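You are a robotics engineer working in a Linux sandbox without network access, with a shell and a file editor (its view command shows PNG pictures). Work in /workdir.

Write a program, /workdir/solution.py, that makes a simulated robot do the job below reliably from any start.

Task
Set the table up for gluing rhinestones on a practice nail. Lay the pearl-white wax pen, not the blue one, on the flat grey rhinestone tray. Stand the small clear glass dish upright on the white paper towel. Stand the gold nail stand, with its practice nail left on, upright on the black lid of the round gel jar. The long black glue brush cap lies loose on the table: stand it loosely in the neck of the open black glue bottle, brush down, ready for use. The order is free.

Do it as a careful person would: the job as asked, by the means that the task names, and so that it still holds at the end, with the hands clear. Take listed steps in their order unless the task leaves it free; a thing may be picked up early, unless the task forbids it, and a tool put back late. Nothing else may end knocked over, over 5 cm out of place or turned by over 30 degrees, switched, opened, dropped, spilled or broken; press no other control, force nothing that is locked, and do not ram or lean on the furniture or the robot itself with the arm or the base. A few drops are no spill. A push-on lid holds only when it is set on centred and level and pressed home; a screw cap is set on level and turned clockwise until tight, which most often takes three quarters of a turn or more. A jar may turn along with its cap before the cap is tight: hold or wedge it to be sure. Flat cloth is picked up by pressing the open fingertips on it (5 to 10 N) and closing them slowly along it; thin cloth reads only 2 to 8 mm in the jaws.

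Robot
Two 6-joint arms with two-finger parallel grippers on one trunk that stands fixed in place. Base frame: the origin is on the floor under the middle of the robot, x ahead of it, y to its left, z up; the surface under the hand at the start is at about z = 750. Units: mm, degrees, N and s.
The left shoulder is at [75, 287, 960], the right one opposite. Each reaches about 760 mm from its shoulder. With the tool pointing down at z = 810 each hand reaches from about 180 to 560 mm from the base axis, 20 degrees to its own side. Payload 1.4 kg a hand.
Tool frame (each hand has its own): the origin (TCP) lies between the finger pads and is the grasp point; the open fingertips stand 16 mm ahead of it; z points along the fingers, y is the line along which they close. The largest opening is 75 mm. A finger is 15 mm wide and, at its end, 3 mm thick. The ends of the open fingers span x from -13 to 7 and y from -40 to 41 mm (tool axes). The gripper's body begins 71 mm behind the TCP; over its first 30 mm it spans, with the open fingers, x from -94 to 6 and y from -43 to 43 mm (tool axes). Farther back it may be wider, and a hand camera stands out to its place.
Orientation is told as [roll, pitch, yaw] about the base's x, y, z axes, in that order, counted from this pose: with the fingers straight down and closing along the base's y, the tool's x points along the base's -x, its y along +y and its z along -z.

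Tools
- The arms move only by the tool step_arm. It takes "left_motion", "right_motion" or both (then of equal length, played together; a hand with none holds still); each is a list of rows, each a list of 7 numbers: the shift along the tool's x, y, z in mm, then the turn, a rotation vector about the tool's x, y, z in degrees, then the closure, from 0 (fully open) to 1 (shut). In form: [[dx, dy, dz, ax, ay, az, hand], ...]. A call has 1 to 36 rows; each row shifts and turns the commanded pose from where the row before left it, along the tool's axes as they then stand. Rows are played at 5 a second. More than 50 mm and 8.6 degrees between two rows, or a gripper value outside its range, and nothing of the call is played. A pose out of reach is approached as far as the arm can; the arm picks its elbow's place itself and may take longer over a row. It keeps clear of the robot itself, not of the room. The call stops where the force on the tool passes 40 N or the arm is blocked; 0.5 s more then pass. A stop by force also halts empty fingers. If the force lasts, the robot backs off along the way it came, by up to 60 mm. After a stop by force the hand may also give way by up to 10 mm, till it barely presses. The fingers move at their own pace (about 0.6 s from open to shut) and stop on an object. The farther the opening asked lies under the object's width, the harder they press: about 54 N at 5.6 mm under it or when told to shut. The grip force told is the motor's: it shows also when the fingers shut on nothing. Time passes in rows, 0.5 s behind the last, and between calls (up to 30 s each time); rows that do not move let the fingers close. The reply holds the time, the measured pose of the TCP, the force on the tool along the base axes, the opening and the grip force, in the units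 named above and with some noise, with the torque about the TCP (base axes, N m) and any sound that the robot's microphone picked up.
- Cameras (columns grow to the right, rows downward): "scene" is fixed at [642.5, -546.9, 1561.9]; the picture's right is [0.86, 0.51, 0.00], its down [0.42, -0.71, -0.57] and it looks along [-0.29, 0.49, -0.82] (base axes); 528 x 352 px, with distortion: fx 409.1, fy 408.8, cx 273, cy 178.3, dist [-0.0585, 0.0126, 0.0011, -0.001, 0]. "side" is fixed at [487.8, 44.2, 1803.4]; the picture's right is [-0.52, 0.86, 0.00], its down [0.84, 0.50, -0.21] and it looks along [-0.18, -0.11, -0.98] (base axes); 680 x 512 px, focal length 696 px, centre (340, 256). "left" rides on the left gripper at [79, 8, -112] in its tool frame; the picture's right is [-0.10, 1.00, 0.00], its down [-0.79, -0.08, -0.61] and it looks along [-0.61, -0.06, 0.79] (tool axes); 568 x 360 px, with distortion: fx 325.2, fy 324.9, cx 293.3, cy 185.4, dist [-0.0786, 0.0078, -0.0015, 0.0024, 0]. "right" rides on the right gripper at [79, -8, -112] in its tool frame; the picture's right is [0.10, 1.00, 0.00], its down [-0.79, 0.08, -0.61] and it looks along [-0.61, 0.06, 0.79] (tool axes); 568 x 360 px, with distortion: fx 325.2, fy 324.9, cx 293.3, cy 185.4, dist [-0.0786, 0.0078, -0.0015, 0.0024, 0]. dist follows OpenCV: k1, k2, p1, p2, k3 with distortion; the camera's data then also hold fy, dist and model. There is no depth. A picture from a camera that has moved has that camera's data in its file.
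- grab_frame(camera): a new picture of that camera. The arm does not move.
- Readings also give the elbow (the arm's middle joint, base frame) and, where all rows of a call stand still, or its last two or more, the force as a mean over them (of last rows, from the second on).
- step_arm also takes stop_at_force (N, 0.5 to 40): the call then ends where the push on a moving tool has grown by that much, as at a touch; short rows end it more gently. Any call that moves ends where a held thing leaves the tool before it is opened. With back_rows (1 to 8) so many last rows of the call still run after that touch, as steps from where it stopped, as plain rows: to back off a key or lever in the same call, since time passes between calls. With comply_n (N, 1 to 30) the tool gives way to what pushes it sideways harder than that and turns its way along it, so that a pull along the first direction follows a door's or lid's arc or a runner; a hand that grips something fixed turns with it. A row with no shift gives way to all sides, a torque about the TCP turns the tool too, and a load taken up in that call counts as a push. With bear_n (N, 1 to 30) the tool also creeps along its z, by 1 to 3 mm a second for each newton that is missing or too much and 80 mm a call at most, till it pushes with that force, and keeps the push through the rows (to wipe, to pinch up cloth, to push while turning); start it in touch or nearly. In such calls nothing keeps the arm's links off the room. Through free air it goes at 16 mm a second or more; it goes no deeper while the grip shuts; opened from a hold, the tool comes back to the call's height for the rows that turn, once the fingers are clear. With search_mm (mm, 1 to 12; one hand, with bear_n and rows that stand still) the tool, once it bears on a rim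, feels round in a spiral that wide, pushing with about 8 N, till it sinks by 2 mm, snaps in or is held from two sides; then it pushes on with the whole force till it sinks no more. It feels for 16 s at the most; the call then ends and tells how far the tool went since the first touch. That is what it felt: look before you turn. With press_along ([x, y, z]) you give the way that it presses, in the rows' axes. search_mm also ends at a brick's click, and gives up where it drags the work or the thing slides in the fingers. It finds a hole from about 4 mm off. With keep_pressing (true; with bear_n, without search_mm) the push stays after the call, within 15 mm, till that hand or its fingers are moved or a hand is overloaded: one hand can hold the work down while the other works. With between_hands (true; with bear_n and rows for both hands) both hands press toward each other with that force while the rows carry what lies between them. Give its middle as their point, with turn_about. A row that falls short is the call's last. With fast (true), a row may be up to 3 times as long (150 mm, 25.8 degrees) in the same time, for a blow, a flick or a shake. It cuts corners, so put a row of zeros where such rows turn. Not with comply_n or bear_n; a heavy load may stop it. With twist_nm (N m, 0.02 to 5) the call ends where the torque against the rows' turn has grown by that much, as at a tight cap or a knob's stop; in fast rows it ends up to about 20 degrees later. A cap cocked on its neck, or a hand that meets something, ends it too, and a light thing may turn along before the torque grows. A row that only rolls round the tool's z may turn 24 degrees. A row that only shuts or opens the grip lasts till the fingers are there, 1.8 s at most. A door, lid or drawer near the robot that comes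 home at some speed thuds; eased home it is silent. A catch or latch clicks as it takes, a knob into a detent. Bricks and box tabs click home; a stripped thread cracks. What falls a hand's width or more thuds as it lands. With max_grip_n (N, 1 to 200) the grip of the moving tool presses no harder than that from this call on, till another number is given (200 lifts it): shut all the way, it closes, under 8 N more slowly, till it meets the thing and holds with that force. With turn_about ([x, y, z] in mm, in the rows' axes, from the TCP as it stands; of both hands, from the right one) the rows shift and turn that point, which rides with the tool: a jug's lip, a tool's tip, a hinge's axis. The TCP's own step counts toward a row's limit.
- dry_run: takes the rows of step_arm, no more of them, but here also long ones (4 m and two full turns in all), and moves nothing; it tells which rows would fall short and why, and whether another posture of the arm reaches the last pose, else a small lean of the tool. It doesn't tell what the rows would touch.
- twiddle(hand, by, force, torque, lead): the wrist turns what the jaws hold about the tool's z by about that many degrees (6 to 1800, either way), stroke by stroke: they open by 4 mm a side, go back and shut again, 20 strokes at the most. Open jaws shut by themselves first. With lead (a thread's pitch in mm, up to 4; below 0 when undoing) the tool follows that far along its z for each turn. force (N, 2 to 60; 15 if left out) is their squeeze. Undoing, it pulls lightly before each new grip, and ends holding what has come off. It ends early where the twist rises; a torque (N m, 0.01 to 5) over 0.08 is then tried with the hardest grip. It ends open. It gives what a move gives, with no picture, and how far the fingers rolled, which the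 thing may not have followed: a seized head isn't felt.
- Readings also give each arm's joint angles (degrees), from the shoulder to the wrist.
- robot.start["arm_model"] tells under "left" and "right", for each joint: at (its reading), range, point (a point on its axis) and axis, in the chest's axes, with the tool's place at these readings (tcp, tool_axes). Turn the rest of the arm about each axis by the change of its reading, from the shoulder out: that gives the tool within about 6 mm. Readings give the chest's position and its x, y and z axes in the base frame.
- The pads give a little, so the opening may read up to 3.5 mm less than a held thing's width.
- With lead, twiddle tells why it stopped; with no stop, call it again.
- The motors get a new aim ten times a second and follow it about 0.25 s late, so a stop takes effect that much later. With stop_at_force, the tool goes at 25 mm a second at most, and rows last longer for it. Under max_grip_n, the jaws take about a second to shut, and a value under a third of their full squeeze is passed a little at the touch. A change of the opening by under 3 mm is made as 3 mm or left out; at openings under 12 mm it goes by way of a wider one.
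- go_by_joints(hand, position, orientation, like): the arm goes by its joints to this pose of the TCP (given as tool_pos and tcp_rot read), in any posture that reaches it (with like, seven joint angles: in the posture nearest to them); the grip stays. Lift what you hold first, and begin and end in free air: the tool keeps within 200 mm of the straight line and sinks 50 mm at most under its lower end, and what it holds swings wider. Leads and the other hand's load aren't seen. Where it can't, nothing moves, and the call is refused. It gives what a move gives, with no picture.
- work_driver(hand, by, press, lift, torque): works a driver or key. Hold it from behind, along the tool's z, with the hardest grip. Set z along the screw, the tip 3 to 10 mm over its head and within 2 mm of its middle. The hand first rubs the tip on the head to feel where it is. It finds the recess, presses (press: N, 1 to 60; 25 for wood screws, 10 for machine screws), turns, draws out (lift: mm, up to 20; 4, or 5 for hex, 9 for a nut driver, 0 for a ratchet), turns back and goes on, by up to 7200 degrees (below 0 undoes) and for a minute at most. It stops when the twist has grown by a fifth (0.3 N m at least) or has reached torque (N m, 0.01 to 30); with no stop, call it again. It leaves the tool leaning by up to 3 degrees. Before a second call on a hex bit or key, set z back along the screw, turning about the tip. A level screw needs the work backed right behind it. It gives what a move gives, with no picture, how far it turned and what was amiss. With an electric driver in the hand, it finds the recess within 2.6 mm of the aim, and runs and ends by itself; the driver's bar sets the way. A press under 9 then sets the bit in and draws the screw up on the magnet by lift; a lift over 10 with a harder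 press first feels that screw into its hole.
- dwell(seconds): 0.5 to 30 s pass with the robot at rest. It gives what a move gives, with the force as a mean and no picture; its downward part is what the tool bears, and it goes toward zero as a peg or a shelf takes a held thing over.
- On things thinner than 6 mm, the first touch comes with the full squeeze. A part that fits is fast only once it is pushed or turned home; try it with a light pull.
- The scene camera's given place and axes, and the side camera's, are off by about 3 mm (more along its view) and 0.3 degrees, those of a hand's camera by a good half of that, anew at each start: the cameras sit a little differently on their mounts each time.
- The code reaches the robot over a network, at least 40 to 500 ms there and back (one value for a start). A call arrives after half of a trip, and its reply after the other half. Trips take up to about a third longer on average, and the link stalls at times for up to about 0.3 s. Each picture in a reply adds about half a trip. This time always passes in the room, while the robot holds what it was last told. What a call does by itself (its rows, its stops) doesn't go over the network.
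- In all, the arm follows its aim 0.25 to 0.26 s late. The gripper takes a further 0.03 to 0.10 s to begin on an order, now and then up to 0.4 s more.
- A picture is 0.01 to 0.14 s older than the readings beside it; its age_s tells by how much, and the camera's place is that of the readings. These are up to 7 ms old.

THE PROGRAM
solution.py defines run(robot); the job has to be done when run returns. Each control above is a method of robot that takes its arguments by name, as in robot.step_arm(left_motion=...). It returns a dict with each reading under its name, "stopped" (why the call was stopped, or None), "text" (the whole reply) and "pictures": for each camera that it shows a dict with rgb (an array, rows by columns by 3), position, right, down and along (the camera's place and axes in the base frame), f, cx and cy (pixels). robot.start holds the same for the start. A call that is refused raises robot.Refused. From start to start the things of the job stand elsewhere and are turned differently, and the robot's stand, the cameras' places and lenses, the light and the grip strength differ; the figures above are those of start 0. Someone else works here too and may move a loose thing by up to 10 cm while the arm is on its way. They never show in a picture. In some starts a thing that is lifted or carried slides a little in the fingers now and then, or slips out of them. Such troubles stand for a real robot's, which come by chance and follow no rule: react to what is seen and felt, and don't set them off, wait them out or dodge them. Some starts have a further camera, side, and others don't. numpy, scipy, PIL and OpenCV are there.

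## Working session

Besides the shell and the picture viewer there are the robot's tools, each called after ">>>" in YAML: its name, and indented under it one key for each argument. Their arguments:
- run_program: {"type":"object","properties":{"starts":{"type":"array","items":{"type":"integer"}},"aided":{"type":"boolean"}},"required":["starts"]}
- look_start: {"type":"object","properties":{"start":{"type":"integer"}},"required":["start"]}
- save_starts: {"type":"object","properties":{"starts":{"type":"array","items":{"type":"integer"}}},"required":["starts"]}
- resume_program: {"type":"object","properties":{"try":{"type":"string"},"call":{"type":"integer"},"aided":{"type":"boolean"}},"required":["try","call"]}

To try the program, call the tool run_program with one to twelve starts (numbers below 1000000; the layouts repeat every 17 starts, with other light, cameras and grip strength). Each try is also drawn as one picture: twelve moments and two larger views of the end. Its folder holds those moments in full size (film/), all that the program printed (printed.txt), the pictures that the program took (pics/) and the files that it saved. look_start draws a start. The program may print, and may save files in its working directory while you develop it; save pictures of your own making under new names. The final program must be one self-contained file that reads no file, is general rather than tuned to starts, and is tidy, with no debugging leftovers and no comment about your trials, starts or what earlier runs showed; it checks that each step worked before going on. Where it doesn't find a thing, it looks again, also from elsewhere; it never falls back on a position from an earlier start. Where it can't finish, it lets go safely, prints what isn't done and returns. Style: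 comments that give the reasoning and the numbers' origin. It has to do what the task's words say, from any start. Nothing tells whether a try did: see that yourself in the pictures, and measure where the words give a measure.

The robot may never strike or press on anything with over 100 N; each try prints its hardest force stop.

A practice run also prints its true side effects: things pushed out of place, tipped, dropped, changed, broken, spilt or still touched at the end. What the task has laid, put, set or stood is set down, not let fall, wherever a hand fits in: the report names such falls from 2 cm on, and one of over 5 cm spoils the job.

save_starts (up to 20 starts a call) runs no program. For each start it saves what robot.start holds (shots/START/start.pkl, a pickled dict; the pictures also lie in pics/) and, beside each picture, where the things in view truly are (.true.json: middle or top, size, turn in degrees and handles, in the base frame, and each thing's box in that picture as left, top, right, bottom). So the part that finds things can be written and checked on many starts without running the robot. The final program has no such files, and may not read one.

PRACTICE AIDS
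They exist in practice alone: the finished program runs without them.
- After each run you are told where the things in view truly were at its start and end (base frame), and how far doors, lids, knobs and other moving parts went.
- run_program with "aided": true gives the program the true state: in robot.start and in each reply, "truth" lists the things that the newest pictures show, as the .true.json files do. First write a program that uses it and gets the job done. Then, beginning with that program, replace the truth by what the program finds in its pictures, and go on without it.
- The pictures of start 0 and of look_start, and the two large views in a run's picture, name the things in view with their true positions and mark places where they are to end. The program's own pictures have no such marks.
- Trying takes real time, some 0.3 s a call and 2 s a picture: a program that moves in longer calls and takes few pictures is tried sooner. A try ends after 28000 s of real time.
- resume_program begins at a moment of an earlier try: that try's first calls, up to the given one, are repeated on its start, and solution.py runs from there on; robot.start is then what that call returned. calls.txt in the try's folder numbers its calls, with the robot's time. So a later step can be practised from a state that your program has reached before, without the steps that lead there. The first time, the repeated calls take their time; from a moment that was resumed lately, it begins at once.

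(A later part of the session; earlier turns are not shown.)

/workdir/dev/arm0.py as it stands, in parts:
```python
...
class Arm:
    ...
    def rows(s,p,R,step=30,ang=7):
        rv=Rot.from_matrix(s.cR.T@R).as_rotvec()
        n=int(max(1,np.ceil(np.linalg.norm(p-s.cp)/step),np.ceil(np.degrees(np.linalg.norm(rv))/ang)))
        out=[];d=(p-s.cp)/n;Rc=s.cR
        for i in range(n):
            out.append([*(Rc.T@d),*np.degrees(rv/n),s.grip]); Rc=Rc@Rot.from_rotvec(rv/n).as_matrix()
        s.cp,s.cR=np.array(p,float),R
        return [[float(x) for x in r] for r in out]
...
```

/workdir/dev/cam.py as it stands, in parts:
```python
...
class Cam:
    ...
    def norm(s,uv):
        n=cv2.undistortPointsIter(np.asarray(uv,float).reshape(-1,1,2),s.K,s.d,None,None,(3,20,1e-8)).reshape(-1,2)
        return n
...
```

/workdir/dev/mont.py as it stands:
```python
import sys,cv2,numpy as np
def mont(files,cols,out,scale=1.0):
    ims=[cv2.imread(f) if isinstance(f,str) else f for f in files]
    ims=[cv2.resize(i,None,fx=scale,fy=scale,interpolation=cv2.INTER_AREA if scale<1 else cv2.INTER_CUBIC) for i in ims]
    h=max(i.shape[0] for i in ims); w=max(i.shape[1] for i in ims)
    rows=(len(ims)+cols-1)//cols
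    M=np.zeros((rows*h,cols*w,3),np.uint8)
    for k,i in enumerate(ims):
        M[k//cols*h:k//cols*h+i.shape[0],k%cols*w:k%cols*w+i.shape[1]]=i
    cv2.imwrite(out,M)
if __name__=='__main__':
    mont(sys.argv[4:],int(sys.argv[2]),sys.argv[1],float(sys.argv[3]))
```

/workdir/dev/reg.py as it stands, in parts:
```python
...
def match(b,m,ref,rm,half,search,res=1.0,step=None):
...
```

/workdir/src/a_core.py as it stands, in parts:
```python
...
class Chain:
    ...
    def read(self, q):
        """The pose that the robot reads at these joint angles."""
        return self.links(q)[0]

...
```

View /workdir/v/a.png

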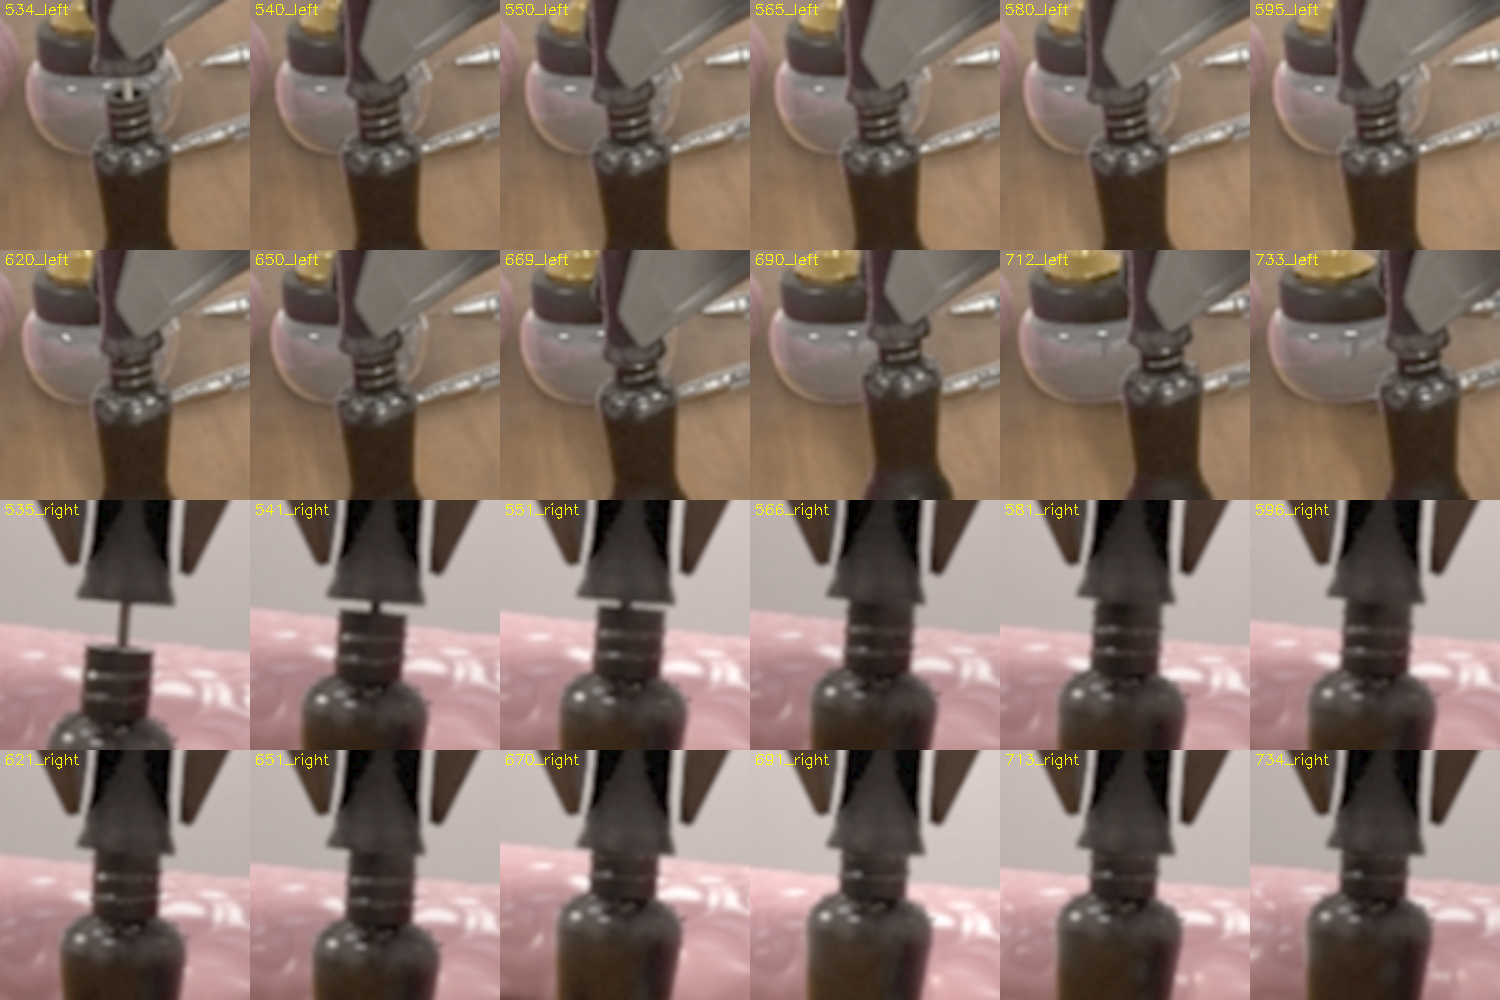

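```bash
cd /workdir; cat > dev/t_zc.py <<'E'
exec(open('/workdir/dev/load.py').read())
import re
np.set_printoptions(precision=1)
for run in sum([sorted(glob.glob(g)) for g in sys.argv[1:]],[]):
    if not os.path.exists(run+'/log.pkl'): continue
    L=open(run+'/notes.txt').read().split('\n')
    idx=[i for i,l in enumerate(L) if '] holder' in l]
    if not idx: continue
    D=None; rows=[]; hold=None; hs=0
    for l in L[idx[-1]:]:
        m=re.match(r'\[(\d+)\|(\d+)\] (hold|gauge) \[(.*?)\]',l)
        if not m: continue
        v=np.array(m[4].split(),float)
        if m[3]=='hold': hold=v; continue
        D=D or pickle.load(open(run+'/log.pkl','rb'))
        d=D['snaps'][int(m[2])-2]; tr=d['truth'].get('glue brush cap')
        here,w,load,h=d['arms'][d['side']]
        if not tr or load!='cap': continue
        z=(here@h)[2,3]
        if tr['centre'][2]<826: rows.append((tr['centre'][2]-813.4,z-tr['centre'][2],v[2],hold[2]))
    if len(rows)>7:
        r=np.array(rows)[:26]; print(run[5:]); 
        for n,x in zip(('true','err ','gaug','hold'),r.T): print('  ',n,' '.join(f'{a:4.1f}' for a in x))
E
python dev/t_zc.py 'runs/01[6-9]_*' 'runs/02[1345]_*' | head -90
```

```text
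016_start34
   true 10.6  9.6  5.6  3.6  3.6  2.6  2.6  2.6  1.6  1.6  1.6  1.6  1.6  1.6  2.6  2.6
   err  -1.0 -0.2 -1.7 -1.6 -1.8 -1.2 -1.3 -1.9 -1.4 -1.5 -0.9 -1.0 -0.7  0.1 -0.9 -0.8
   gaug -0.3 -0.3  0.3  0.8  0.8  1.1  1.0  1.0  0.0  0.2 -0.4 -0.4 -0.4 -0.8  0.6  0.6
   hold -0.0  0.0 -0.1  0.1  0.1  0.0  0.1 -0.1  0.1  0.1  0.0 -0.1  0.1 -0.2  0.0  0.0
016_start36
   true  7.6  7.6  4.6  3.6  2.6  1.6  1.6  1.6  1.6  1.6  1.6  1.6  1.6  1.6  1.6  1.6  1.6  1.6
   err  -0.0  0.5  0.3  0.2 -0.3  0.1  0.3 -0.0 -0.0  0.1 -0.1  0.2 -0.1 -0.1  0.1  0.1  0.1 -0.2
   gaug  0.4  0.1 -0.4 -1.0  0.1 -0.2 -0.6 -0.5 -0.3 -0.3  0.0 -0.5 -0.3 -0.2 -0.3 -0.5 -0.4  0.1
   hold -1.3  0.1  0.0  0.0  0.0  0.2  0.0  0.0  0.0  0.1 -0.2  0.1  0.0 -0.2  0.1  0.0  0.0 -0.3
016_start37
   true  8.6  8.6  4.6  2.6  1.6  2.6  2.6  1.6  1.6
   err  -0.8 -0.8 -1.2 -1.0 -0.9 -0.3 -0.5 -0.7 -0.8
   gaug  0.1  0.0  0.2  0.0  0.1  0.6  0.7 -0.1  0.0
   hold  0.5  0.0 -0.1  0.1  0.0  0.0  0.0 -0.1  0.1
016_start39
   true  8.6  8.6  3.6  1.6  1.6  1.6  1.6  1.6  1.6  1.6  1.6  1.6  1.6  1.6  1.6  1.6  1.6  1.6  1.6  1.6  1.6  1.6  1.6  1.6  1.6  1.6
   err   0.9  0.5  0.6 -0.1 -0.0  0.5  0.2  0.1  0.1  0.4  0.6  0.3  0.3  0.4  0.3  0.4  0.5  0.5  0.4  0.3  0.0  0.0  0.3  0.2  0.3  0.2
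   gaug -0.4 -0.2 -0.4 -0.4 -0.4 -0.8 -0.5 -0.7 -0.6 -0.1 -0.3 -0.2 -0.5 -0.7 -0.2 -0.8 -0.6 -0.9 -0.8 -0.8 -0.2 -0.3 -0.6 -0.7 -0.3 -0.4
   hold  0.0  0.0  0.0  0.0  0.0  0.0 -0.1  0.0  0.0 -0.2  0.1  0.1  0.0  0.0  0.0  0.0 -0.2  0.0  0.0  0.0  0.0  0.0 -0.1  0.1 -0.1  0.0
017_start44
   true 10.6 10.6  3.6  2.6  1.6  2.6  2.6  2.6  1.6  1.6  1.6  0.6 -0.4 -0.4
   err  -0.3 -0.4 -0.5 -0.6 -0.4 -1.0 -1.2 -1.5 -0.9 -0.9 -0.8 -0.8 -1.0 -0.4
   gaug -0.0 -0.1  0.6  0.9  0.3  1.1  1.2  1.5 -0.1  0.2  0.0 -0.1  0.4  0.0
   hold  0.0  0.0  0.1  0.0  0.2 -0.2  0.1  0.0  0.0  0.0  0.0  0.0  0.0 -0.2
017_start47
   true  9.6  9.6  3.6  2.6  2.6  1.6  1.6  1.6  1.6  1.6  1.6  1.6  1.6  1.6  1.6  1.6  1.6  1.6  1.6  1.6  1.6  1.6  1.6  1.6  1.6  1.6
   err  -1.2 -0.4 -0.2 -0.1  0.7 -0.6 -0.7 -0.3 -0.4 -0.4 -0.5 -0.4 -0.5 -0.4 -0.4 -0.4 -1.0 -0.7 -0.4 -0.6 -0.5 -0.8 -0.8 -0.6 -0.8 -0.9
   gaug  0.8 -0.0 -0.4  0.5 -0.9  0.2  0.1 -0.2 -0.3  0.1  0.5 -0.1 -0.1 -0.2 -0.1 -0.3  0.3 -0.3 -0.2 -0.2 -0.2  0.2 -0.2 -0.4 -0.3  0.4
   hold -0.1  0.0  0.3 -0.1 -0.2  0.0  0.1 -0.1  0.1  0.0  0.0  0.0 -0.1  0.1  0.1  0.0 -0.2  0.2  0.0 -0.3  0.0  0.0  0.0  0.1  0.0 -0.1
017_start48
   true 10.6 10.6  4.6  2.6  1.6  1.6  2.6  2.6  2.6  3.6  1.6  1.6  1.6  1.6  0.6
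   err  -0.4 -0.6 -1.2 -1.2 -1.3 -1.2 -1.1 -0.6 -1.2 -1.4 -0.6 -0.7 -0.9 -1.0 -0.6
   gaug -0.1 -0.2  0.8  1.3  0.4  0.1  1.0  0.6  1.2  0.7  1.4  0.6  0.4 -0.1  1.5
   hold  0.0 -0.0  0.0  0.1  0.0  0.1 -0.0  0.0  0.0  0.0  0.0  0.0  0.0 -0.1  0.0
017_start49
   true  9.6  9.6  5.6  4.6  1.6  1.6  1.6  2.6  1.6  1.6
   err  -1.1 -1.2 -0.8 -1.2 -0.6 -1.5 -1.4 -1.1 -0.9 -1.1
   gaug -0.0  0.0  0.1  0.1  0.0  0.2  0.2  0.0 -0.1 -0.1
   hold  0.0 -0.1  0.0  0.1  0.0  0.1  0.0 -0.0  0.1  0.1
018_start56
   true  8.6  8.6  4.6  1.6  1.6  1.6  1.6  1.6  1.6  3.6  2.6  1.6  1.6  1.6  1.6  1.6  0.6
   err  -0.3 -0.2 -0.5 -1.0 -0.2 -0.2 -0.3 -0.5 -0.5 -1.1 -1.0 -1.3 -1.0 -0.9 -0.8 -0.9 -0.1
   gaug  0.1  0.0  0.9  0.2  0.7  0.1  0.2 -0.1  0.2  0.7  0.4  0.5 -0.0  0.3  0.6  0.1  0.2
   hold  0.0  0.0 -0.0  0.4  0.1  0.0  0.0  0.0  0.0 -0.2  0.1  0.0  0.1  0.1  0.0  0.0  0.0
018_start57
   true  9.6  9.6  4.6  1.6  1.6  1.6  1.6  0.6 -0.4
   err  -0.3  0.6  0.2  1.0  0.4 -0.2  0.0  1.0  0.6
   gaug  0.9  0.0 -0.1 -1.0 -0.5 -0.6 -0.8 -0.6 -1.0
   hold  0.0  0.0  0.0  0.1 -0.1  0.1  0.0  0.0  0.1
018_start59
   true  9.6  9.6  2.6  1.6  1.6  1.6  1.6  1.6  1.6  1.6  1.6  1.6  1.6  1.6  1.6  1.6  1.6  1.6 -0.4 -0.4 -2.4 -3.4 -3.4
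   err  -0.2 -0.5  0.4  0.9 -0.2 -0.1 -0.1 -0.2  0.2  0.1  0.1  0.1  0.2  0.2  0.4  0.3  0.2  0.1  1.1  0.4  0.7  1.5  1.2
   gaug -0.3  0.7 -0.2 -0.5 -0.2 -0.4 -0.3  0.0 -0.6 -0.4 -0.6 -0.6 -0.5 -0.5 -0.3 -0.3 -0.6 -0.7 -1.0 -1.0 -1.7 -1.0 -1.0
   hold  0.0  0.0  0.1  0.1  0.0  0.0  0.0 -0.1  0.0  0.0  0.0  0.0  0.0  0.0  0.0 -0.3  0.1  0.0  0.0  0.0  0.1 -0.2  0.0
018_start60
   true  9.6  9.6  5.6  2.6  2.6  3.6  1.6  1.6  1.6  1.6  1.6  1.6  1.6  1.6 -0.4 -0.4 -0.4 -0.4  1.6  1.6  1.6  1.6  0.6  0.6  1.6  1.6
   err  -0.8 -0.6 -1.2 -1.1 -1.3 -0.9 -1.2 -0.7 -0.6 -0.4 -0.4 -0.8 -0.8 -0.7 -0.0 -0.0 -0.3 -0.6 -0.1 -1.0 -0.7 -0.7  0.3  0.2 -0.5 -0.5
   gaug  0.1 -0.1  0.1  0.1  0.1  0.2  0.2 -0.3 -0.4 -0.3 -0.2 -0.0  0.3  0.0 -0.6 -0.6 -0.2 -0.6 -0.3 -0.1 -0.0 -0.2 -0.6 -0.2 -0.1 -0.1
   hold  0.0  0.0  0.0  0.1  0.0  0.2  0.0  0.0  0.0  0.1  0.0  0.1  0.0  0.0  0.0  0.0 -0.2  0.1 -0.2  0.0  0.0  0.0  0.1  0.0  0.1  0.0
019_start59
   true  8.6  3.6  2.6  1.6  1.6  1.6  1.6  1.6  1.6  1.6  1.6  1.6  0.6
   err   1.5  1.1  0.4 -0.5 -0.6 -0.3 -0.1  0.3  0.2 -0.1 -0.1  0.3  1.3
   gaug -0.9 -1.0 -0.5  0.0  0.1 -0.3 -0.1 -0.8 -0.4 -0.2 -0.5 -0.9 -1.0
   hold  0.0 -0.1  0.1  0.1  0.0  0.0  0.0  0.0  0.0 -0.2  0.0  0.0  0.1
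019_start61
   true 11.6  5.6  1.6  1.6  1.6  1.6  1.6  1.6
   err  -1.4 -0.5 -0.7 -1.1 -1.0 -1.0 -0.9 -0.7
   gaug  0.1  0.0  0.5  0.0 -0.1  0.1 -0.1  0.2
   hold  0.2  0.0  0.0  0.0  0.0  0.0  0.0  0.0
019_start69
   true 10.6  4.6  1.6  1.6  1.6  1.6  1.6  1.6  1.6  1.6  1.6  1.6  1.6 -0.4
   err  -0.6 -0.8 -0.4 -0.2 -0.2 -0.6 -0.7 -0.7 -0.6 -0.6 -0.7 -0.6 -0.3 -0.2
   gaug  0.1  0.1 -0.4 -0.2 -0.3  0.0 -0.3 -0.2 -0.2 -0.3 -0.0 -0.2  0.0 -0.3
   hold  0.0  0.0  0.2  0.0  0.0  0.0  0.0 -0.0  0.0  0.0  0.0  0.0  0.0  0.0
021_start1000
   true 10.6  4.6  1.6  3.6  1.6  0.6  1.6  1.6  0.6
   err  -0.7 -0.1 -0.8 -0.2 -0.8  0.0 -1.0 -0.5  0.5
   gaug  0.0 -0.0  0.1  0.2  0.3  0.1  0.2 -0.3 -1.5
   hold  0.0  0.1  0.1 -0.1  0.0  0.1  0.0  0.0  0.3
024_start1000
   true  9.6  4.6  1.6  1.6  1.6  1.6  1.6  1.6  1.6  1.6  1.6  1.6  0.6  1.6  1.6  1.6  1.6  1.6
   err  -0.7 -1.0 -0.6 -0.4 -0.8 -1.0 -0.5 -0.9 -1.1 -0.7 -0.8 -1.0  0.2 -1.0 -0.6 -0.5 -0.8 -0.8
   gaug  0.3  0.2  0.2 -0.2  0.4  0.5 -0.1  0.6  0.6 -0.0  0.2  0.2 -0.3  0.3  0.0 -0.1  0.3 -0.1
   hold  0.0  0.1  0.4  0.0 -0.1  0.0  0.0 -0.2  0.0  0.0  0.0  0.0  0.0 -0.2  0.0  0.0  0.0  0.0
024_start2017
   true  5.6 -0.4 -2.4 -3.4 -3.4 -2.4 -2.4 -2.4 -2.4 -2.4 -2.4 -2.4 -2.4 -2.4 -2.4 -2.4 -2.4 -2.4
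   err   2.7  3.4  4.4  4.7  5.6  5.2  5.7  5.6  5.2  5.5  5.3  5.0  5.1  5.0  4.9  5.4  4.9  4.9
   gaug -0.6 -0.8  1.6  1.6  2.1  1.9  1.9  2.1  2.6  2.3  2.6  2.7  2.4  2.5  2.6  2.4  2.9  2.5
   hold  0.4  1.0  1.0  0.4  0.6  0.7  0.4 -0.1 -0.1  0.1 -0.4 -0.2  0.1 -0.1  0.1  0.1 -0.1 -0.0
```

>>> run_program:
  starts: [3009,3010,3011,3012,3013,3014,3015,3016]

```text
start 3009: the program ran to its end; ended at 1024 s after 584 calls; force stops 0; side effects: none; picture: runs/027_start3009/film.png
truly, at the start (base frame, mm): pearl wax pen middle [299.0, -76.0, 755.0], turned -68.0 degrees; rhinestone tray middle [399.0, 86.0, 754.0], turned -100.0 degrees; dappen dish middle [353.0, 312.0, 764.0], turned -31.0 degrees; paper towel middle [519.0, 111.0, 751.0], its own corners [[556.0, 181.0, 750.0], [556.0, 181.0, 751.0], [591.0, 77.0, 751.0], [591.0, 77.0, 750.0]], 53% lying open; gold nail stand middle [450.0, -370.0, 768.0], turned 90.0 degrees; gel jar lid middle [496.0, -234.0, 789.0], turned 90.0 degrees; glue brush cap middle [418.0, -70.0, 759.0], turned 90.0 degrees; nail glue bottle middle [497.0, -60.0, 778.0], turned 126.0 degrees; primer brush cap middle [383.0, -275.0, 787.0], turned 98.0 degrees; nail drill handpiece middle [315.0, 197.0, 766.0], turned 90.0 degrees; primer bottle middle [383.0, -275.0, 774.0], turned 98.0 degrees; cotton swab middle [336.0, -279.0, 752.0], turned -168.0 degrees; liner brush middle [424.0, -219.0, 755.0], turned 23.0 degrees; handpiece cradle middle [315.0, 200.0, 761.0], turned 90.0 degrees; blue wax pen middle [383.0, -294.0, 756.0], turned -173.0 degrees; sanding band middle [315.0, 281.0, 766.0], turned to -0.0 degrees (shut 0.0, open 360.0)
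truly, at the end (base frame, mm): pearl wax pen middle [398.0, 83.0, 763.0], turned -99.0 degrees; rhinestone tray middle [399.0, 86.0, 754.0], turned -100.0 degrees; dappen dish middle [517.0, 109.0, 765.0], turned -72.0 degrees; paper towel middle [519.0, 111.0, 751.0], its own corners [[556.0, 181.0, 750.0], [556.0, 181.0, 751.0], [591.0, 77.0, 751.0], [591.0, 77.0, 750.0]], 53% lying open; gold nail stand middle [499.0, -234.0, 813.0], turned 75.0 degrees; gel jar lid middle [496.0, -234.0, 789.0], turned 90.0 degrees; glue brush cap middle [497.0, -59.0, 810.0], turned 151.0 degrees; nail glue bottle middle [497.0, -59.0, 778.0], turned 126.0 degrees; sanding band middle [315.0, 281.0, 766.0], turned to -0.0 degrees (shut 0.0, open 360.0); primer brush cap middle [383.0, -275.0, 787.0], turned 98.0 degrees; cherry brush cap middle [415.0, 335.0, 789.0], turned 76.0 degrees; direction slider middle [353.0, -490.0, 825.0], slid to 0.0 (shut 0.0, open 14.0); cotton swab middle [336.0, -279.0, 752.0], turned -168.0 degrees; rose brush cap middle [423.0, 385.0, 789.0], turned 84.0 degrees; primer bottle middle [383.0, -275.0, 774.0], turned 98.0 degrees; nail drill handpiece middle [315.0, 197.0, 766.0], turned 90.0 degrees
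truly, parts that move: sanding band turns from 0 (shut) to 360 (open) degrees: -0 at the start, -0 to -0 on the way, -0 at the end; direction slider slides from 0 (shut) to 14 (open) mm: 0 at the start, 0 to 0 on the way, 0 at the end; drill power switch turns from -13 (shut) to 13 (open) degrees: -13 at the start, -13 to -13 on the way, -13 at the end; speed dial turns from 0 (shut) to 270 (open) degrees: 0 at the start, 0 to 0 on the way, 0 at the end; rhinestone box lid turns from 0 (shut) to 115 (open) degrees: -0 at the start, -0 to -0 on the way, -0 at the end; remover pump slides from 0 (shut) to 12 (open) mm: -0 at the start, -0 to -0 on the way, -0 at the end
Done: the dish is on the towel.
Done: the pen is on the tray.
Done: the stand is on the jar.
Done: the cap is on the bottle.

start 3010: the program ran to its end; ended at 1043 s after 584 calls; force stops 0; side effects: none; picture: runs/027_start3010/film.png
truly, at the start (base frame, mm): pearl wax pen middle [238.0, 8.0, 755.0], turned -101.0 degrees; rhinestone tray middle [339.0, 161.0, 754.0], turned -92.0 degrees; dappen dish middle [375.0, 293.0, 764.0], turned -48.0 degrees; paper towel middle [469.0, 160.0, 751.0], its own corners [[506.0, 231.0, 750.0], [506.0, 231.0, 751.0], [541.0, 127.0, 751.0], [541.0, 127.0, 750.0]], 53% lying open; gold nail stand middle [400.0, -320.0, 768.0], turned 90.0 degrees; gel jar lid middle [446.0, -184.0, 789.0], turned 90.0 degrees; glue brush cap middle [368.0, -20.0, 759.0], turned 90.0 degrees; nail glue bottle middle [428.0, -69.0, 778.0], turned 18.0 degrees; primer brush cap middle [333.0, -225.0, 787.0], turned 98.0 degrees; nail drill handpiece middle [265.0, 247.0, 766.0], turned 90.0 degrees; primer bottle middle [333.0, -225.0, 774.0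], turned 98.0 degrees; large clear rhinestone middle [331.0, 188.0, 755.0], turned -55.0 degrees; liner brush middle [374.0, -169.0, 755.0], turned 23.0 degrees; handpiece cradle middle [265.0, 250.0, 761.0], turned 90.0 degrees; cotton swab middle [286.0, -229.0, 752.0], turned -168.0 degrees; blue wax pen middle [333.0, -244.0, 756.0], turned -173.0 degrees
truly, at the end (base frame, mm): pearl wax pen middle [339.0, 162.0, 763.0], turned -92.0 degrees; rhinestone tray middle [341.0, 160.0, 754.0], turned -92.0 degrees; dappen dish middle [467.0, 160.0, 765.0], turned -146.0 degrees; paper towel middle [469.0, 160.0, 751.0], its own corners [[506.0, 231.0, 750.0], [506.0, 231.0, 751.0], [541.0, 127.0, 751.0], [541.0, 127.0, 750.0]], 53% lying open; gold nail stand middle [450.0, -185.0, 813.0], turned 75.0 degrees; gel jar lid middle [446.0, -184.0, 789.0], turned 90.0 degrees; glue brush cap middle [427.0, -69.0, 810.0], turned 58.0 degrees; nail glue bottle middle [427.0, -69.0, 778.0], turned 18.0 degrees; direction slider middle [303.0, -440.0, 825.0], slid to 0.0 (shut 0.0, open 14.0); sanding band middle [265.0, 331.0, 766.0], turned to -0.0 degrees (shut 0.0, open 360.0); drill power switch middle [344.0, -432.0, 822.0], turned to -13.0 degrees (shut -13.0, open 13.0); cherry brush cap middle [365.0, 385.0, 789.0], turned 76.0 degrees; primer brush cap middle [333.0, -225.0, 787.0], turned 98.0 degrees; nail drill handpiece middle [265.0, 247.0, 766.0], turned 90.0 degrees; handpiece cradle middle [265.0, 250.0, 761.0], turned 90.0 degrees; rose brush cap middle [373.0, 435.0, 789.0], turned 84.0 degrees
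truly, parts that move: sanding band turns from 0 (shut) to 360 (open) degrees: -0 at the start, -0 to -0 on the way, -0 at the end; direction slider slides from 0 (shut) to 14 (open) mm: 0 at the start, 0 to 0 on the way, 0 at the end; drill power switch turns from -13 (shut) to 13 (open) degrees: -13 at the start, -13 to -13 on the way, -13 at the end; speed dial turns from 0 (shut) to 270 (open) degrees: 0 at the start, 0 to 0 on the way, 0 at the end; rhinestone box lid turns from 0 (shut) to 115 (open) degrees: -0 at the start, -0 to -0 on the way, -0 at the end
Done: the dish is on the towel.
Done: the pen is on the tray.
Done: the stand is on the jar.
Done: the cap is on the bottle.

start 3011: the program ran to its end; ended at 1045 s after 615 calls; force stops 0; side effects: none; picture: runs/027_start3011/film.png
truly, at the start (base frame, mm): pearl wax pen middle [343.0, 60.0, 755.0], turned 13.0 degrees; rhinestone tray middle [380.0, 170.0, 754.0], turned 90.0 degrees; dappen dish middle [424.0, 299.0, 764.0], turned -122.0 degrees; paper towel middle [519.0, 160.0, 751.0], its own corners [[556.0, 231.0, 750.0], [556.0, 231.0, 751.0], [591.0, 127.0, 751.0], [591.0, 127.0, 750.0]], 53% lying open; gold nail stand middle [450.0, -320.0, 768.0], turned 90.0 degrees; gel jar lid middle [496.0, -184.0, 789.0], turned 90.0 degrees; glue brush cap middle [417.0, -20.0, 759.0], turned 90.0 degrees; nail glue bottle middle [359.0, -73.0, 778.0], turned -55.0 degrees; primer brush cap middle [383.0, -225.0, 787.0], turned 98.0 degrees; nail drill handpiece middle [315.0, 247.0, 766.0], turned 90.0 degrees; primer bottle middle [383.0, -225.0, 774.0], turned 98.0 degrees; handpiece cradle middle [315.0, 250.0, 761.0], turned 90.0 degrees; cotton swab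 middle [336.0, -229.0, 752.0], turned -168.0 degrees; liner brush middle [424.0, -169.0, 755.0], turned 23.0 degrees; blue wax pen middle [383.0, -244.0, 756.0], turned -173.0 degrees; sanding band middle [315.0, 331.0, 766.0], turned to -0.0 degrees (shut 0.0, open 360.0)
truly, at the end (base frame, mm): pearl wax pen middle [381.0, 170.0, 763.0], turned -89.0 degrees; rhinestone tray middle [380.0, 170.0, 754.0], turned 90.0 degrees; dappen dish middle [518.0, 159.0, 765.0], turned 152.0 degrees; paper towel middle [519.0, 160.0, 751.0], its own corners [[556.0, 231.0, 750.0], [556.0, 231.0, 751.0], [591.0, 127.0, 751.0], [591.0, 127.0, 750.0]], 53% lying open; gold nail stand middle [496.0, -182.0, 813.0], turned -135.0 degrees; gel jar lid middle [496.0, -184.0, 789.0], turned 90.0 degrees; glue brush cap middle [361.0, -76.0, 810.0], turned 64.0 degrees; nail glue bottle middle [361.0, -76.0, 778.0], turned -55.0 degrees; direction slider middle [353.0, -440.0, 825.0], slid to 0.0 (shut 0.0, open 14.0); sanding band middle [315.0, 331.0, 766.0], turned to -0.0 degrees (shut 0.0, open 360.0); nail drill handpiece middle [315.0, 247.0, 766.0], turned 90.0 degrees; drill power switch middle [393.0, -432.0, 822.0], turned to -13.0 degrees (shut -13.0, open 13.0); handpiece cradle middle [315.0, 250.0, 761.0], turned 90.0 degrees; primer brush cap middle [383.0, -225.0, 787.0], turned 98.0 degrees; cherry brush cap middle [415.0, 385.0, 789.0], turned 76.0 degrees; cotton swab middle [336.0, -229.0, 752.0], turned -168.0 degrees
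truly, parts that move: sanding band turns from 0 (shut) to 360 (open) degrees: -0 at the start, -0 to -0 on the way, -0 at the end; direction slider slides from 0 (shut) to 14 (open) mm: 0 at the start, 0 to 0 on the way, 0 at the end; drill power switch turns from -13 (shut) to 13 (open) degrees: -13 at the start, -13 to -13 on the way, -13 at the end; speed dial turns from 0 (shut) to 270 (open) degrees: 0 at the start, 0 to 0 on the way, 0 at the end; rhinestone box lid turns from 0 (shut) to 115 (open) degrees: -0 at the start, -0 to -0 on the way, -0 at the end
Done: the dish is on the towel.
Done: the pen is on the tray.
Done: the stand is on the jar.
Done: the cap is on the bottle.

start 3012: the program ran to its end; ended at 1100 s after 595 calls; force stops 0; side effects: none; picture: runs/027_start3012/film.png
truly, at the start (base frame, mm): pearl wax pen middle [428.0, 31.0, 755.0], turned 174.0 degrees; rhinestone tray middle [379.0, 147.0, 754.0], turned 81.0 degrees; dappen dish middle [338.0, 377.0, 764.0], turned 126.0 degrees; paper towel middle [519.0, 160.0, 751.0], its own corners [[556.0, 231.0, 750.0], [556.0, 231.0, 751.0], [591.0, 127.0, 751.0], [591.0, 127.0, 750.0]], 53% lying open; gold nail stand middle [450.0, -320.0, 768.0], turned 90.0 degrees; gel jar lid middle [496.0, -184.0, 789.0], turned 90.0 degrees; glue brush cap middle [417.0, -20.0, 759.0], turned 90.0 degrees; nail glue bottle middle [472.0, -76.0, 778.0], turned -97.0 degrees; nail drill handpiece middle [315.0, 247.0, 766.0], turned 90.0 degrees; handpiece cradle middle [315.0, 250.0, 761.0], turned 90.0 degrees; primer brush cap middle [383.0, -225.0, 787.0], turned 98.0 degrees; sanding band middle [315.0, 331.0, 766.0], turned to -0.0 degrees (shut 0.0, open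 360.0); primer bottle middle [383.0, -225.0, 774.0], turned 98.0 degrees; cotton swab middle [336.0, -229.0, 752.0], turned -168.0 degrees; liner brush middle [424.0, -169.0, 755.0], turned 23.0 degrees; cherry brush cap middle [415.0, 385.0, 789.0], turned 76.0 degrees
truly, at the end (base frame, mm): pearl wax pen middle [382.0, 150.0, 763.0], turned 82.0 degrees; rhinestone tray middle [379.0, 147.0, 754.0], turned 81.0 degrees; dappen dish middle [514.0, 159.0, 765.0], turned 94.0 degrees; paper towel middle [519.0, 160.0, 751.0], its own corners [[556.0, 231.0, 750.0], [556.0, 231.0, 751.0], [591.0, 127.0, 751.0], [591.0, 127.0, 750.0]], 54% lying open; gold nail stand middle [499.0, -184.0, 813.0], turned 75.0 degrees; gel jar lid middle [496.0, -184.0, 789.0], turned 90.0 degrees; glue brush cap middle [471.0, -76.0, 810.0], turned 13.0 degrees; nail glue bottle middle [471.0, -76.0, 778.0], turned -97.0 degrees; sanding band middle [315.0, 331.0, 766.0], turned to -0.0 degrees (shut 0.0, open 360.0); direction slider middle [353.0, -440.0, 825.0], slid to 0.0 (shut 0.0, open 14.0); nail drill handpiece middle [315.0, 247.0, 766.0], turned 90.0 degrees; drill power switch middle [393.0, -432.0, 822.0], turned to -13.0 degrees (shut -13.0, open 13.0); handpiece cradle middle [315.0, 250.0, 761.0], turned 90.0 degrees; primer brush cap middle [383.0, -225.0, 787.0], turned 98.0 degrees; cherry brush cap middle [415.0, 385.0, 789.0], turned 76.0 degrees; cotton swab middle [336.0, -229.0, 752.0], turned -168.0 degrees
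truly, parts that move: sanding band turns from 0 (shut) to 360 (open) degrees: -0 at the start, -0 to -0 on the way, -0 at the end; direction slider slides from 0 (shut) to 14 (open) mm: 0 at the start, 0 to 0 on the way, 0 at the end; drill power switch turns from -13 (shut) to 13 (open) degrees: -13 at the start, -13 to -13 on the way, -13 at the end; speed dial turns from 0 (shut) to 270 (open) degrees: 0 at the start, 0 to 0 on the way, 0 at the end; rhinestone box lid turns from 0 (shut) to 115 (open) degrees: -0 at the start, -0 to -0 on the way, -0 at the end
Done: the dish is on the towel.
Done: the pen is on the tray.
Done: the stand is on the jar.
Done: the cap is on the bottle.

start 3013: the program ran to its end; ended at 1077 s after 591 calls; force stops 0; side effects: none; picture: runs/027_start3013/film.png
truly, at the start (base frame, mm): pearl wax pen middle [397.0, 3.0, 755.0], turned 178.0 degrees; rhinestone tray middle [394.0, 97.0, 754.0], turned -108.0 degrees; dappen dish middle [385.0, 194.0, 764.0], turned -101.0 degrees; paper towel middle [519.0, 111.0, 751.0], its own corners [[556.0, 181.0, 750.0], [556.0, 181.0, 751.0], [591.0, 77.0, 751.0], [591.0, 77.0, 750.0]], 53% lying open; gold nail stand middle [450.0, -370.0, 768.0], turned 90.0 degrees; gel jar lid middle [496.0, -234.0, 789.0], turned 90.0 degrees; glue brush cap middle [418.0, -70.0, 759.0], turned 90.0 degrees; nail glue bottle middle [470.0, -141.0, 778.0], turned 149.0 degrees; primer brush cap middle [383.0, -275.0, 787.0], turned 98.0 degrees; nail drill handpiece middle [315.0, 197.0, 766.0], turned 90.0 degrees; handpiece cradle middle [315.0, 200.0, 761.0], turned 90.0 degrees; primer bottle middle [383.0, -275.0, 774.0], turned 98.0 degrees; liner brush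 middle [424.0, -219.0, 755.0], turned 23.0 degrees; cotton swab middle [336.0, -279.0, 752.0], turned -168.0 degrees; sanding band middle [315.0, 281.0, 766.0], turned to -0.0 degrees (shut 0.0, open 360.0); blue wax pen middle [383.0, -294.0, 756.0], turned -173.0 degrees
truly, at the end (base frame, mm): pearl wax pen middle [394.0, 99.0, 763.0], turned 72.0 degrees; rhinestone tray middle [394.0, 97.0, 754.0], turned -108.0 degrees; dappen dish middle [517.0, 109.0, 765.0], turned -69.0 degrees; paper towel middle [519.0, 111.0, 751.0], its own corners [[556.0, 181.0, 750.0], [556.0, 181.0, 751.0], [591.0, 77.0, 751.0], [591.0, 77.0, 750.0]], 53% lying open; gold nail stand middle [500.0, -234.0, 813.0], turned 75.0 degrees; gel jar lid middle [496.0, -234.0, 789.0], turned 90.0 degrees; glue brush cap middle [469.0, -141.0, 810.0], turned 63.0 degrees; nail glue bottle middle [469.0, -141.0, 778.0], turned 149.0 degrees; primer brush cap middle [383.0, -275.0, 787.0], turned 98.0 degrees; cherry brush cap middle [415.0, 335.0, 789.0], turned 76.0 degrees; cotton swab middle [336.0, -279.0, 752.0], turned -168.0 degrees; direction slider middle [353.0, -490.0, 825.0], slid to 0.0 (shut 0.0, open 14.0); primer bottle middle [383.0, -275.0, 774.0], turned 98.0 degrees; rose brush cap middle [423.0, 385.0, 789.0], turned 84.0 degrees; blue wax pen middle [383.0, -294.0, 756.0], turned -173.0 degrees; nail drill handpiece middle [315.0, 197.0, 766.0], turned 90.0 degrees
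truly, parts that move: sanding band turns from 0 (shut) to 360 (open) degrees: -0 at the start, -0 to -0 on the way, -0 at the end; direction slider slides from 0 (shut) to 14 (open) mm: 0 at the start, 0 to 0 on the way, 0 at the end; drill power switch turns from -13 (shut) to 13 (open) degrees: -13 at the start, -13 to -13 on the way, -13 at the end; speed dial turns from 0 (shut) to 270 (open) degrees: 0 at the start, 0 to 0 on the way, 0 at the end; rhinestone box lid turns from 0 (shut) to 115 (open) degrees: -0 at the start, -0 to -0 on the way, -0 at the end
Done: the dish is on the towel.
Done: the pen is on the tray.
Done: the stand is on the jar.
Done: the cap is on the bottle.

start 3014: the program ran to its end; ended at 1139 s after 586 calls; force stops 0; side effects: none; picture: runs/027_start3014/film.png
truly, at the start (base frame, mm): pearl wax pen middle [476.0, 117.0, 755.0], turned 168.0 degrees; rhinestone tray middle [430.0, 220.0, 754.0], turned 90.0 degrees; dappen dish middle [447.0, 313.0, 764.0], turned -17.0 degrees; paper towel middle [569.0, 210.0, 751.0], its own corners [[606.0, 281.0, 750.0], [606.0, 281.0, 751.0], [641.0, 177.0, 751.0], [641.0, 177.0, 750.0]], 53% lying open; gold nail stand middle [500.0, -270.0, 768.0], turned 90.0 degrees; gel jar lid middle [546.0, -134.0, 789.0], turned 90.0 degrees; glue brush cap middle [467.0, 30.0, 759.0], turned 90.0 degrees; nail glue bottle middle [387.0, 2.0, 778.0], turned -88.0 degrees; primer brush cap middle [433.0, -175.0, 787.0], turned 98.0 degrees; nail drill handpiece middle [365.0, 297.0, 766.0], turned 90.0 degrees; cotton swab middle [386.0, -179.0, 752.0], turned -168.0 degrees; handpiece cradle middle [365.0, 300.0, 761.0], turned 90.0 degrees; primer bottle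 middle [433.0, -175.0, 774.0], turned 98.0 degrees; blue wax pen middle [433.0, -194.0, 756.0], turned -173.0 degrees; liner brush middle [474.0, -119.0, 755.0], turned 23.0 degrees; coiled cord middle [305.0, -89.0, 678.0]
truly, at the end (base frame, mm): pearl wax pen middle [430.0, 222.0, 763.0], turned 89.0 degrees; rhinestone tray middle [430.0, 220.0, 754.0], turned 90.0 degrees; dappen dish middle [569.0, 209.0, 765.0], turned 30.0 degrees; paper towel middle [569.0, 210.0, 751.0], its own corners [[606.0, 281.0, 750.0], [606.0, 281.0, 751.0], [641.0, 177.0, 751.0], [641.0, 177.0, 750.0]], 54% lying open; gold nail stand middle [547.0, -135.0, 813.0], turned 75.0 degrees; gel jar lid middle [546.0, -134.0, 789.0], turned 90.0 degrees; glue brush cap middle [388.0, 1.0, 810.0], turned 16.0 degrees; nail glue bottle middle [388.0, 1.0, 778.0], turned -89.0 degrees; direction slider middle [403.0, -390.0, 825.0], slid to 0.0 (shut 0.0, open 14.0); nail drill handpiece middle [365.0, 297.0, 766.0], turned 90.0 degrees; sanding band middle [365.0, 381.0, 766.0], turned to -0.0 degrees (shut 0.0, open 360.0); handpiece cradle middle [365.0, 300.0, 761.0], turned 90.0 degrees; drill power switch middle [443.0, -382.0, 822.0], turned to -13.0 degrees (shut -13.0, open 13.0); speed dial middle [442.0, -441.0, 826.0], turned to 0.0 degrees (shut 0.0, open 270.0); nail drill control box middle [425.0, -420.0, 785.0], turned 90.0 degrees; primer brush cap middle [433.0, -175.0, 787.0], turned 98.0 degrees
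truly, parts that move: sanding band turns from 0 (shut) to 360 (open) degrees: -0 at the start, -0 to -0 on the way, -0 at the end; direction slider slides from 0 (shut) to 14 (open) mm: 0 at the start, 0 to 0 on the way, 0 at the end; drill power switch turns from -13 (shut) to 13 (open) degrees: -13 at the start, -13 to -13 on the way, -13 at the end; speed dial turns from 0 (shut) to 270 (open) degrees: 0 at the start, 0 to 0 on the way, 0 at the end; rhinestone box lid turns from 0 (shut) to 115 (open) degrees: -0 at the start, -0 to -0 on the way, -0 at the end
Done: the dish is on the towel.
Done: the pen is on the tray.
Done: the stand is on the jar.
Done: the cap is on the bottle.

start 3015: the program ran to its end; ended at 1057 s after 572 calls; force stops 0; side effects: none; picture: runs/027_start3015/film.png
truly, at the start (base frame, mm): pearl wax pen middle [336.0, 24.0, 755.0], turned 103.0 degrees; rhinestone tray middle [380.0, 170.0, 754.0], turned 90.0 degrees; dappen dish middle [436.0, 280.0, 764.0], turned 129.0 degrees; paper towel middle [519.0, 161.0, 751.0], its own corners [[556.0, 231.0, 750.0], [556.0, 231.0, 751.0], [591.0, 127.0, 751.0], [591.0, 127.0, 750.0]], 53% lying open; gold nail stand middle [450.0, -320.0, 768.0], turned 90.0 degrees; gel jar lid middle [496.0, -184.0, 789.0], turned 90.0 degrees; glue brush cap middle [418.0, -20.0, 759.0], turned 90.0 degrees; nail glue bottle middle [406.0, -98.0, 778.0], turned -29.0 degrees; primer brush cap middle [383.0, -225.0, 787.0], turned 98.0 degrees; primer bottle middle [383.0, -225.0, 774.0], turned 98.0 degrees; liner brush middle [424.0, -169.0, 755.0], turned 23.0 degrees; cotton swab middle [336.0, -229.0, 752.0], turned -168.0 degrees; blue wax pen middle [383.0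, -244.0, 756.0], turned -173.0 degrees; nail drill handpiece middle [315.0, 247.0, 766.0], turned 90.0 degrees; handpiece cradle middle [315.0, 250.0, 761.0], turned 90.0 degrees; builder gel jar middle [496.0, -184.0, 770.0], turned 90.0 degrees
truly, at the end (base frame, mm): pearl wax pen middle [381.0, 172.0, 763.0], turned 90.0 degrees; rhinestone tray middle [380.0, 170.0, 754.0], turned 90.0 degrees; dappen dish middle [518.0, 160.0, 765.0], turned 163.0 degrees; paper towel middle [519.0, 161.0, 751.0], its own corners [[556.0, 231.0, 750.0], [556.0, 231.0, 751.0], [591.0, 127.0, 751.0], [591.0, 127.0, 750.0]], 53% lying open; gold nail stand middle [499.0, -184.0, 813.0], turned 75.0 degrees; gel jar lid middle [496.0, -184.0, 789.0], turned 90.0 degrees; glue brush cap middle [407.0, -99.0, 810.0], turned 38.0 degrees; nail glue bottle middle [407.0, -99.0, 778.0], turned -29.0 degrees; sanding band middle [315.0, 331.0, 766.0], turned to -0.0 degrees (shut 0.0, open 360.0); direction slider middle [353.0, -440.0, 825.0], slid to 0.0 (shut 0.0, open 14.0); nail drill handpiece middle [315.0, 247.0, 766.0], turned 90.0 degrees; drill power switch middle [394.0, -432.0, 822.0], turned to -13.0 degrees (shut -13.0, open 13.0); handpiece cradle middle [315.0, 250.0, 761.0], turned 90.0 degrees; cherry brush cap middle [415.0, 385.0, 789.0], turned 76.0 degrees; primer brush cap middle [383.0, -225.0, 787.0], turned 98.0 degrees; cotton swab middle [336.0, -229.0, 752.0], turned -168.0 degrees
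truly, parts that move: sanding band turns from 0 (shut) to 360 (open) degrees: -0 at the start, -0 to -0 on the way, -0 at the end; direction slider slides from 0 (shut) to 14 (open) mm: 0 at the start, 0 to 0 on the way, 0 at the end; drill power switch turns from -13 (shut) to 13 (open) degrees: -13 at the start, -13 to -13 on the way, -13 at the end; speed dial turns from 0 (shut) to 270 (open) degrees: 0 at the start, 0 to 0 on the way, 0 at the end; rhinestone box lid turns from 0 (shut) to 115 (open) degrees: -0 at the start, -0 to -0 on the way, -0 at the end
Done: the dish is on the towel.
Done: the pen is on the tray.
Done: the stand is on the jar.
Done: the cap is on the bottle.

start 3016: the program ran to its end; ended at 989 s after 585 calls; force stops 0; side effects: none; picture: runs/027_start3016/film.png
truly, at the start (base frame, mm): pearl wax pen middle [431.0, 60.0, 755.0], turned 176.0 degrees; rhinestone tray middle [394.0, 132.0, 754.0], turned 92.0 degrees; dappen dish middle [313.0, 375.0, 764.0], turned 92.0 degrees; paper towel middle [519.0, 160.0, 751.0], its own corners [[556.0, 231.0, 750.0], [556.0, 231.0, 751.0], [591.0, 127.0, 751.0], [591.0, 127.0, 750.0]], 53% lying open; gold nail stand middle [450.0, -320.0, 768.0], turned 90.0 degrees; gel jar lid middle [496.0, -184.0, 789.0], turned 90.0 degrees; glue brush cap middle [417.0, -20.0, 759.0], turned 90.0 degrees; nail glue bottle middle [391.0, -69.0, 778.0], turned -78.0 degrees; nail drill handpiece middle [315.0, 247.0, 766.0], turned 90.0 degrees; handpiece cradle middle [315.0, 250.0, 761.0], turned 90.0 degrees; primer brush cap middle [383.0, -225.0, 787.0], turned 98.0 degrees; cotton swab middle [336.0, -229.0, 752.0], turned -168.0 degrees; primer bottle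 middle [383.0, -225.0, 774.0], turned 98.0 degrees; sanding band middle [315.0, 331.0, 766.0], turned to -0.0 degrees (shut 0.0, open 360.0); liner brush middle [424.0, -169.0, 755.0], turned 23.0 degrees; blue wax pen middle [383.0, -244.0, 756.0], turned -173.0 degrees
truly, at the end (base frame, mm): pearl wax pen middle [393.0, 134.0, 763.0], turned 93.0 degrees; rhinestone tray middle [394.0, 132.0, 754.0], turned 92.0 degrees; dappen dish middle [515.0, 159.0, 765.0], turned 125.0 degrees; paper towel middle [519.0, 160.0, 751.0], its own corners [[556.0, 231.0, 750.0], [556.0, 231.0, 751.0], [591.0, 127.0, 751.0], [591.0, 127.0, 750.0]], 53% lying open; gold nail stand middle [499.0, -184.0, 813.0], turned 75.0 degrees; gel jar lid middle [496.0, -185.0, 789.0], turned 90.0 degrees; glue brush cap middle [392.0, -70.0, 810.0], turned 79.0 degrees; nail glue bottle middle [392.0, -70.0, 778.0], turned -78.0 degrees; direction slider middle [353.0, -440.0, 825.0], slid to 0.0 (shut 0.0, open 14.0); sanding band middle [315.0, 331.0, 766.0], turned to -0.0 degrees (shut 0.0, open 360.0); drill power switch middle [393.0, -432.0, 822.0], turned to -13.0 degrees (shut -13.0, open 13.0); nail drill handpiece middle [315.0, 247.0, 766.0], turned 90.0 degrees; handpiece cradle middle [315.0, 250.0, 761.0], turned 90.0 degrees; primer brush cap middle [383.0, -225.0, 787.0], turned 98.0 degrees; cherry brush cap middle [415.0, 385.0, 789.0], turned 76.0 degrees; cotton swab middle [336.0, -229.0, 752.0], turned -168.0 degrees
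truly, parts that move: sanding band turns from 0 (shut) to 360 (open) degrees: -0 at the start, -0 to -0 on the way, -0 at the end; direction slider slides from 0 (shut) to 14 (open) mm: 0 at the start, 0 to 0 on the way, 0 at the end; drill power switch turns from -13 (shut) to 13 (open) degrees: -13 at the start, -13 to -13 on the way, -13 at the end; speed dial turns from 0 (shut) to 270 (open) degrees: 0 at the start, 0 to 0 on the way, 0 at the end; rhinestone box lid turns from 0 (shut) to 115 (open) degrees: -0 at the start, -0 to -0 on the way, -0 at the end
Done: the dish is on the towel.
Done: the pen is on the tray.
Done: the stand is on the jar.
Done: the cap is on the bottle.
```

```bash
cd /workdir; ls runs/027_start3011 runs/027_start3011/film; cat > dev/ends.py <<'E'
# the stand and the cap in the last pictures of each run
import sys,glob,json,cv2,numpy as np
ENDS={3000:(499,-234,426,-141),3001:(448,-138,455,-26),3002:(499,-185,477,-102),3003:(549,-233,510,-141),3004:(498,-185,417,-75),3005:(500,-184,481,-91),3006:(499,-184,491,-71),3007:(549,-133,548,-31),3008:(499,-185,485,-66),3009:(499,-234,497,-59),3010:(450,-185,427,-69),3011:(496,-182,361,-76),3012:(499,-184,471,-76),3013:(500,-234,469,-141),3014:(547,-135,388,1),3015:(499,-184,407,-99),3016:(499,-184,392,-70)}
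ims=[[],[]]
for s,e in ENDS.items():
    d=glob.glob(f'/workdir/runs/02[67]_start{s}')[0]; F=sorted(glob.glob(d+'/pics/*_right.json'))[-9:]
    for k,p in enumerate((np.r_[e[:2],812],np.r_[e[2:],800])):
        best=None
        for f in F:
            c=json.load(open(f)); c=c.get('camera',c); v=p-np.array(c['position']); R=np.array([c['right'],c['down'],c['along']])@v
            u=np.array([c['cx'],c['cy']])+c['f']*R[:2]/R[2]; sc=np.linalg.norm((u-[284,95])*[0.4,1])
            if R[2]>0 and (best is None or sc<best[0]): best=(sc,f,u,c['f']/R[2])
        im=cv2.imread(best[1][:-4]+'png'); n=int(best[3]*(90,150)[k])
        im=cv2.resize(cv2.getRectSubPix(im,(n,n),tuple(map(float,best[2])))[::-1,::-1],(170,170),interpolation=cv2.INTER_CUBIC)
        cv2.putText(im,str(s),(4,14),0,0.5,(0,255,255)); ims[k].append(im)
rows=[]
for L in ims:
    L+= [L[0]*0]; rows+=[np.hstack(L[:9]),np.hstack(L[9:])]
cv2.imwrite('/workdir/v/a.png',np.vstack(rows))
E
python dev/ends.py
```

```text
runs/027_start3011:
calls.txt
film
film.png
pics
printed.txt
solution.py

runs/027_start3011/film:
00_0s.png
01_48s.png
02_78s.png
03_140s.png
04_180s.png
05_255s.png
06_320s.png
07_444s.png
08_547s.png
09_759s.png
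10_895s.png
11_1045s.png
```

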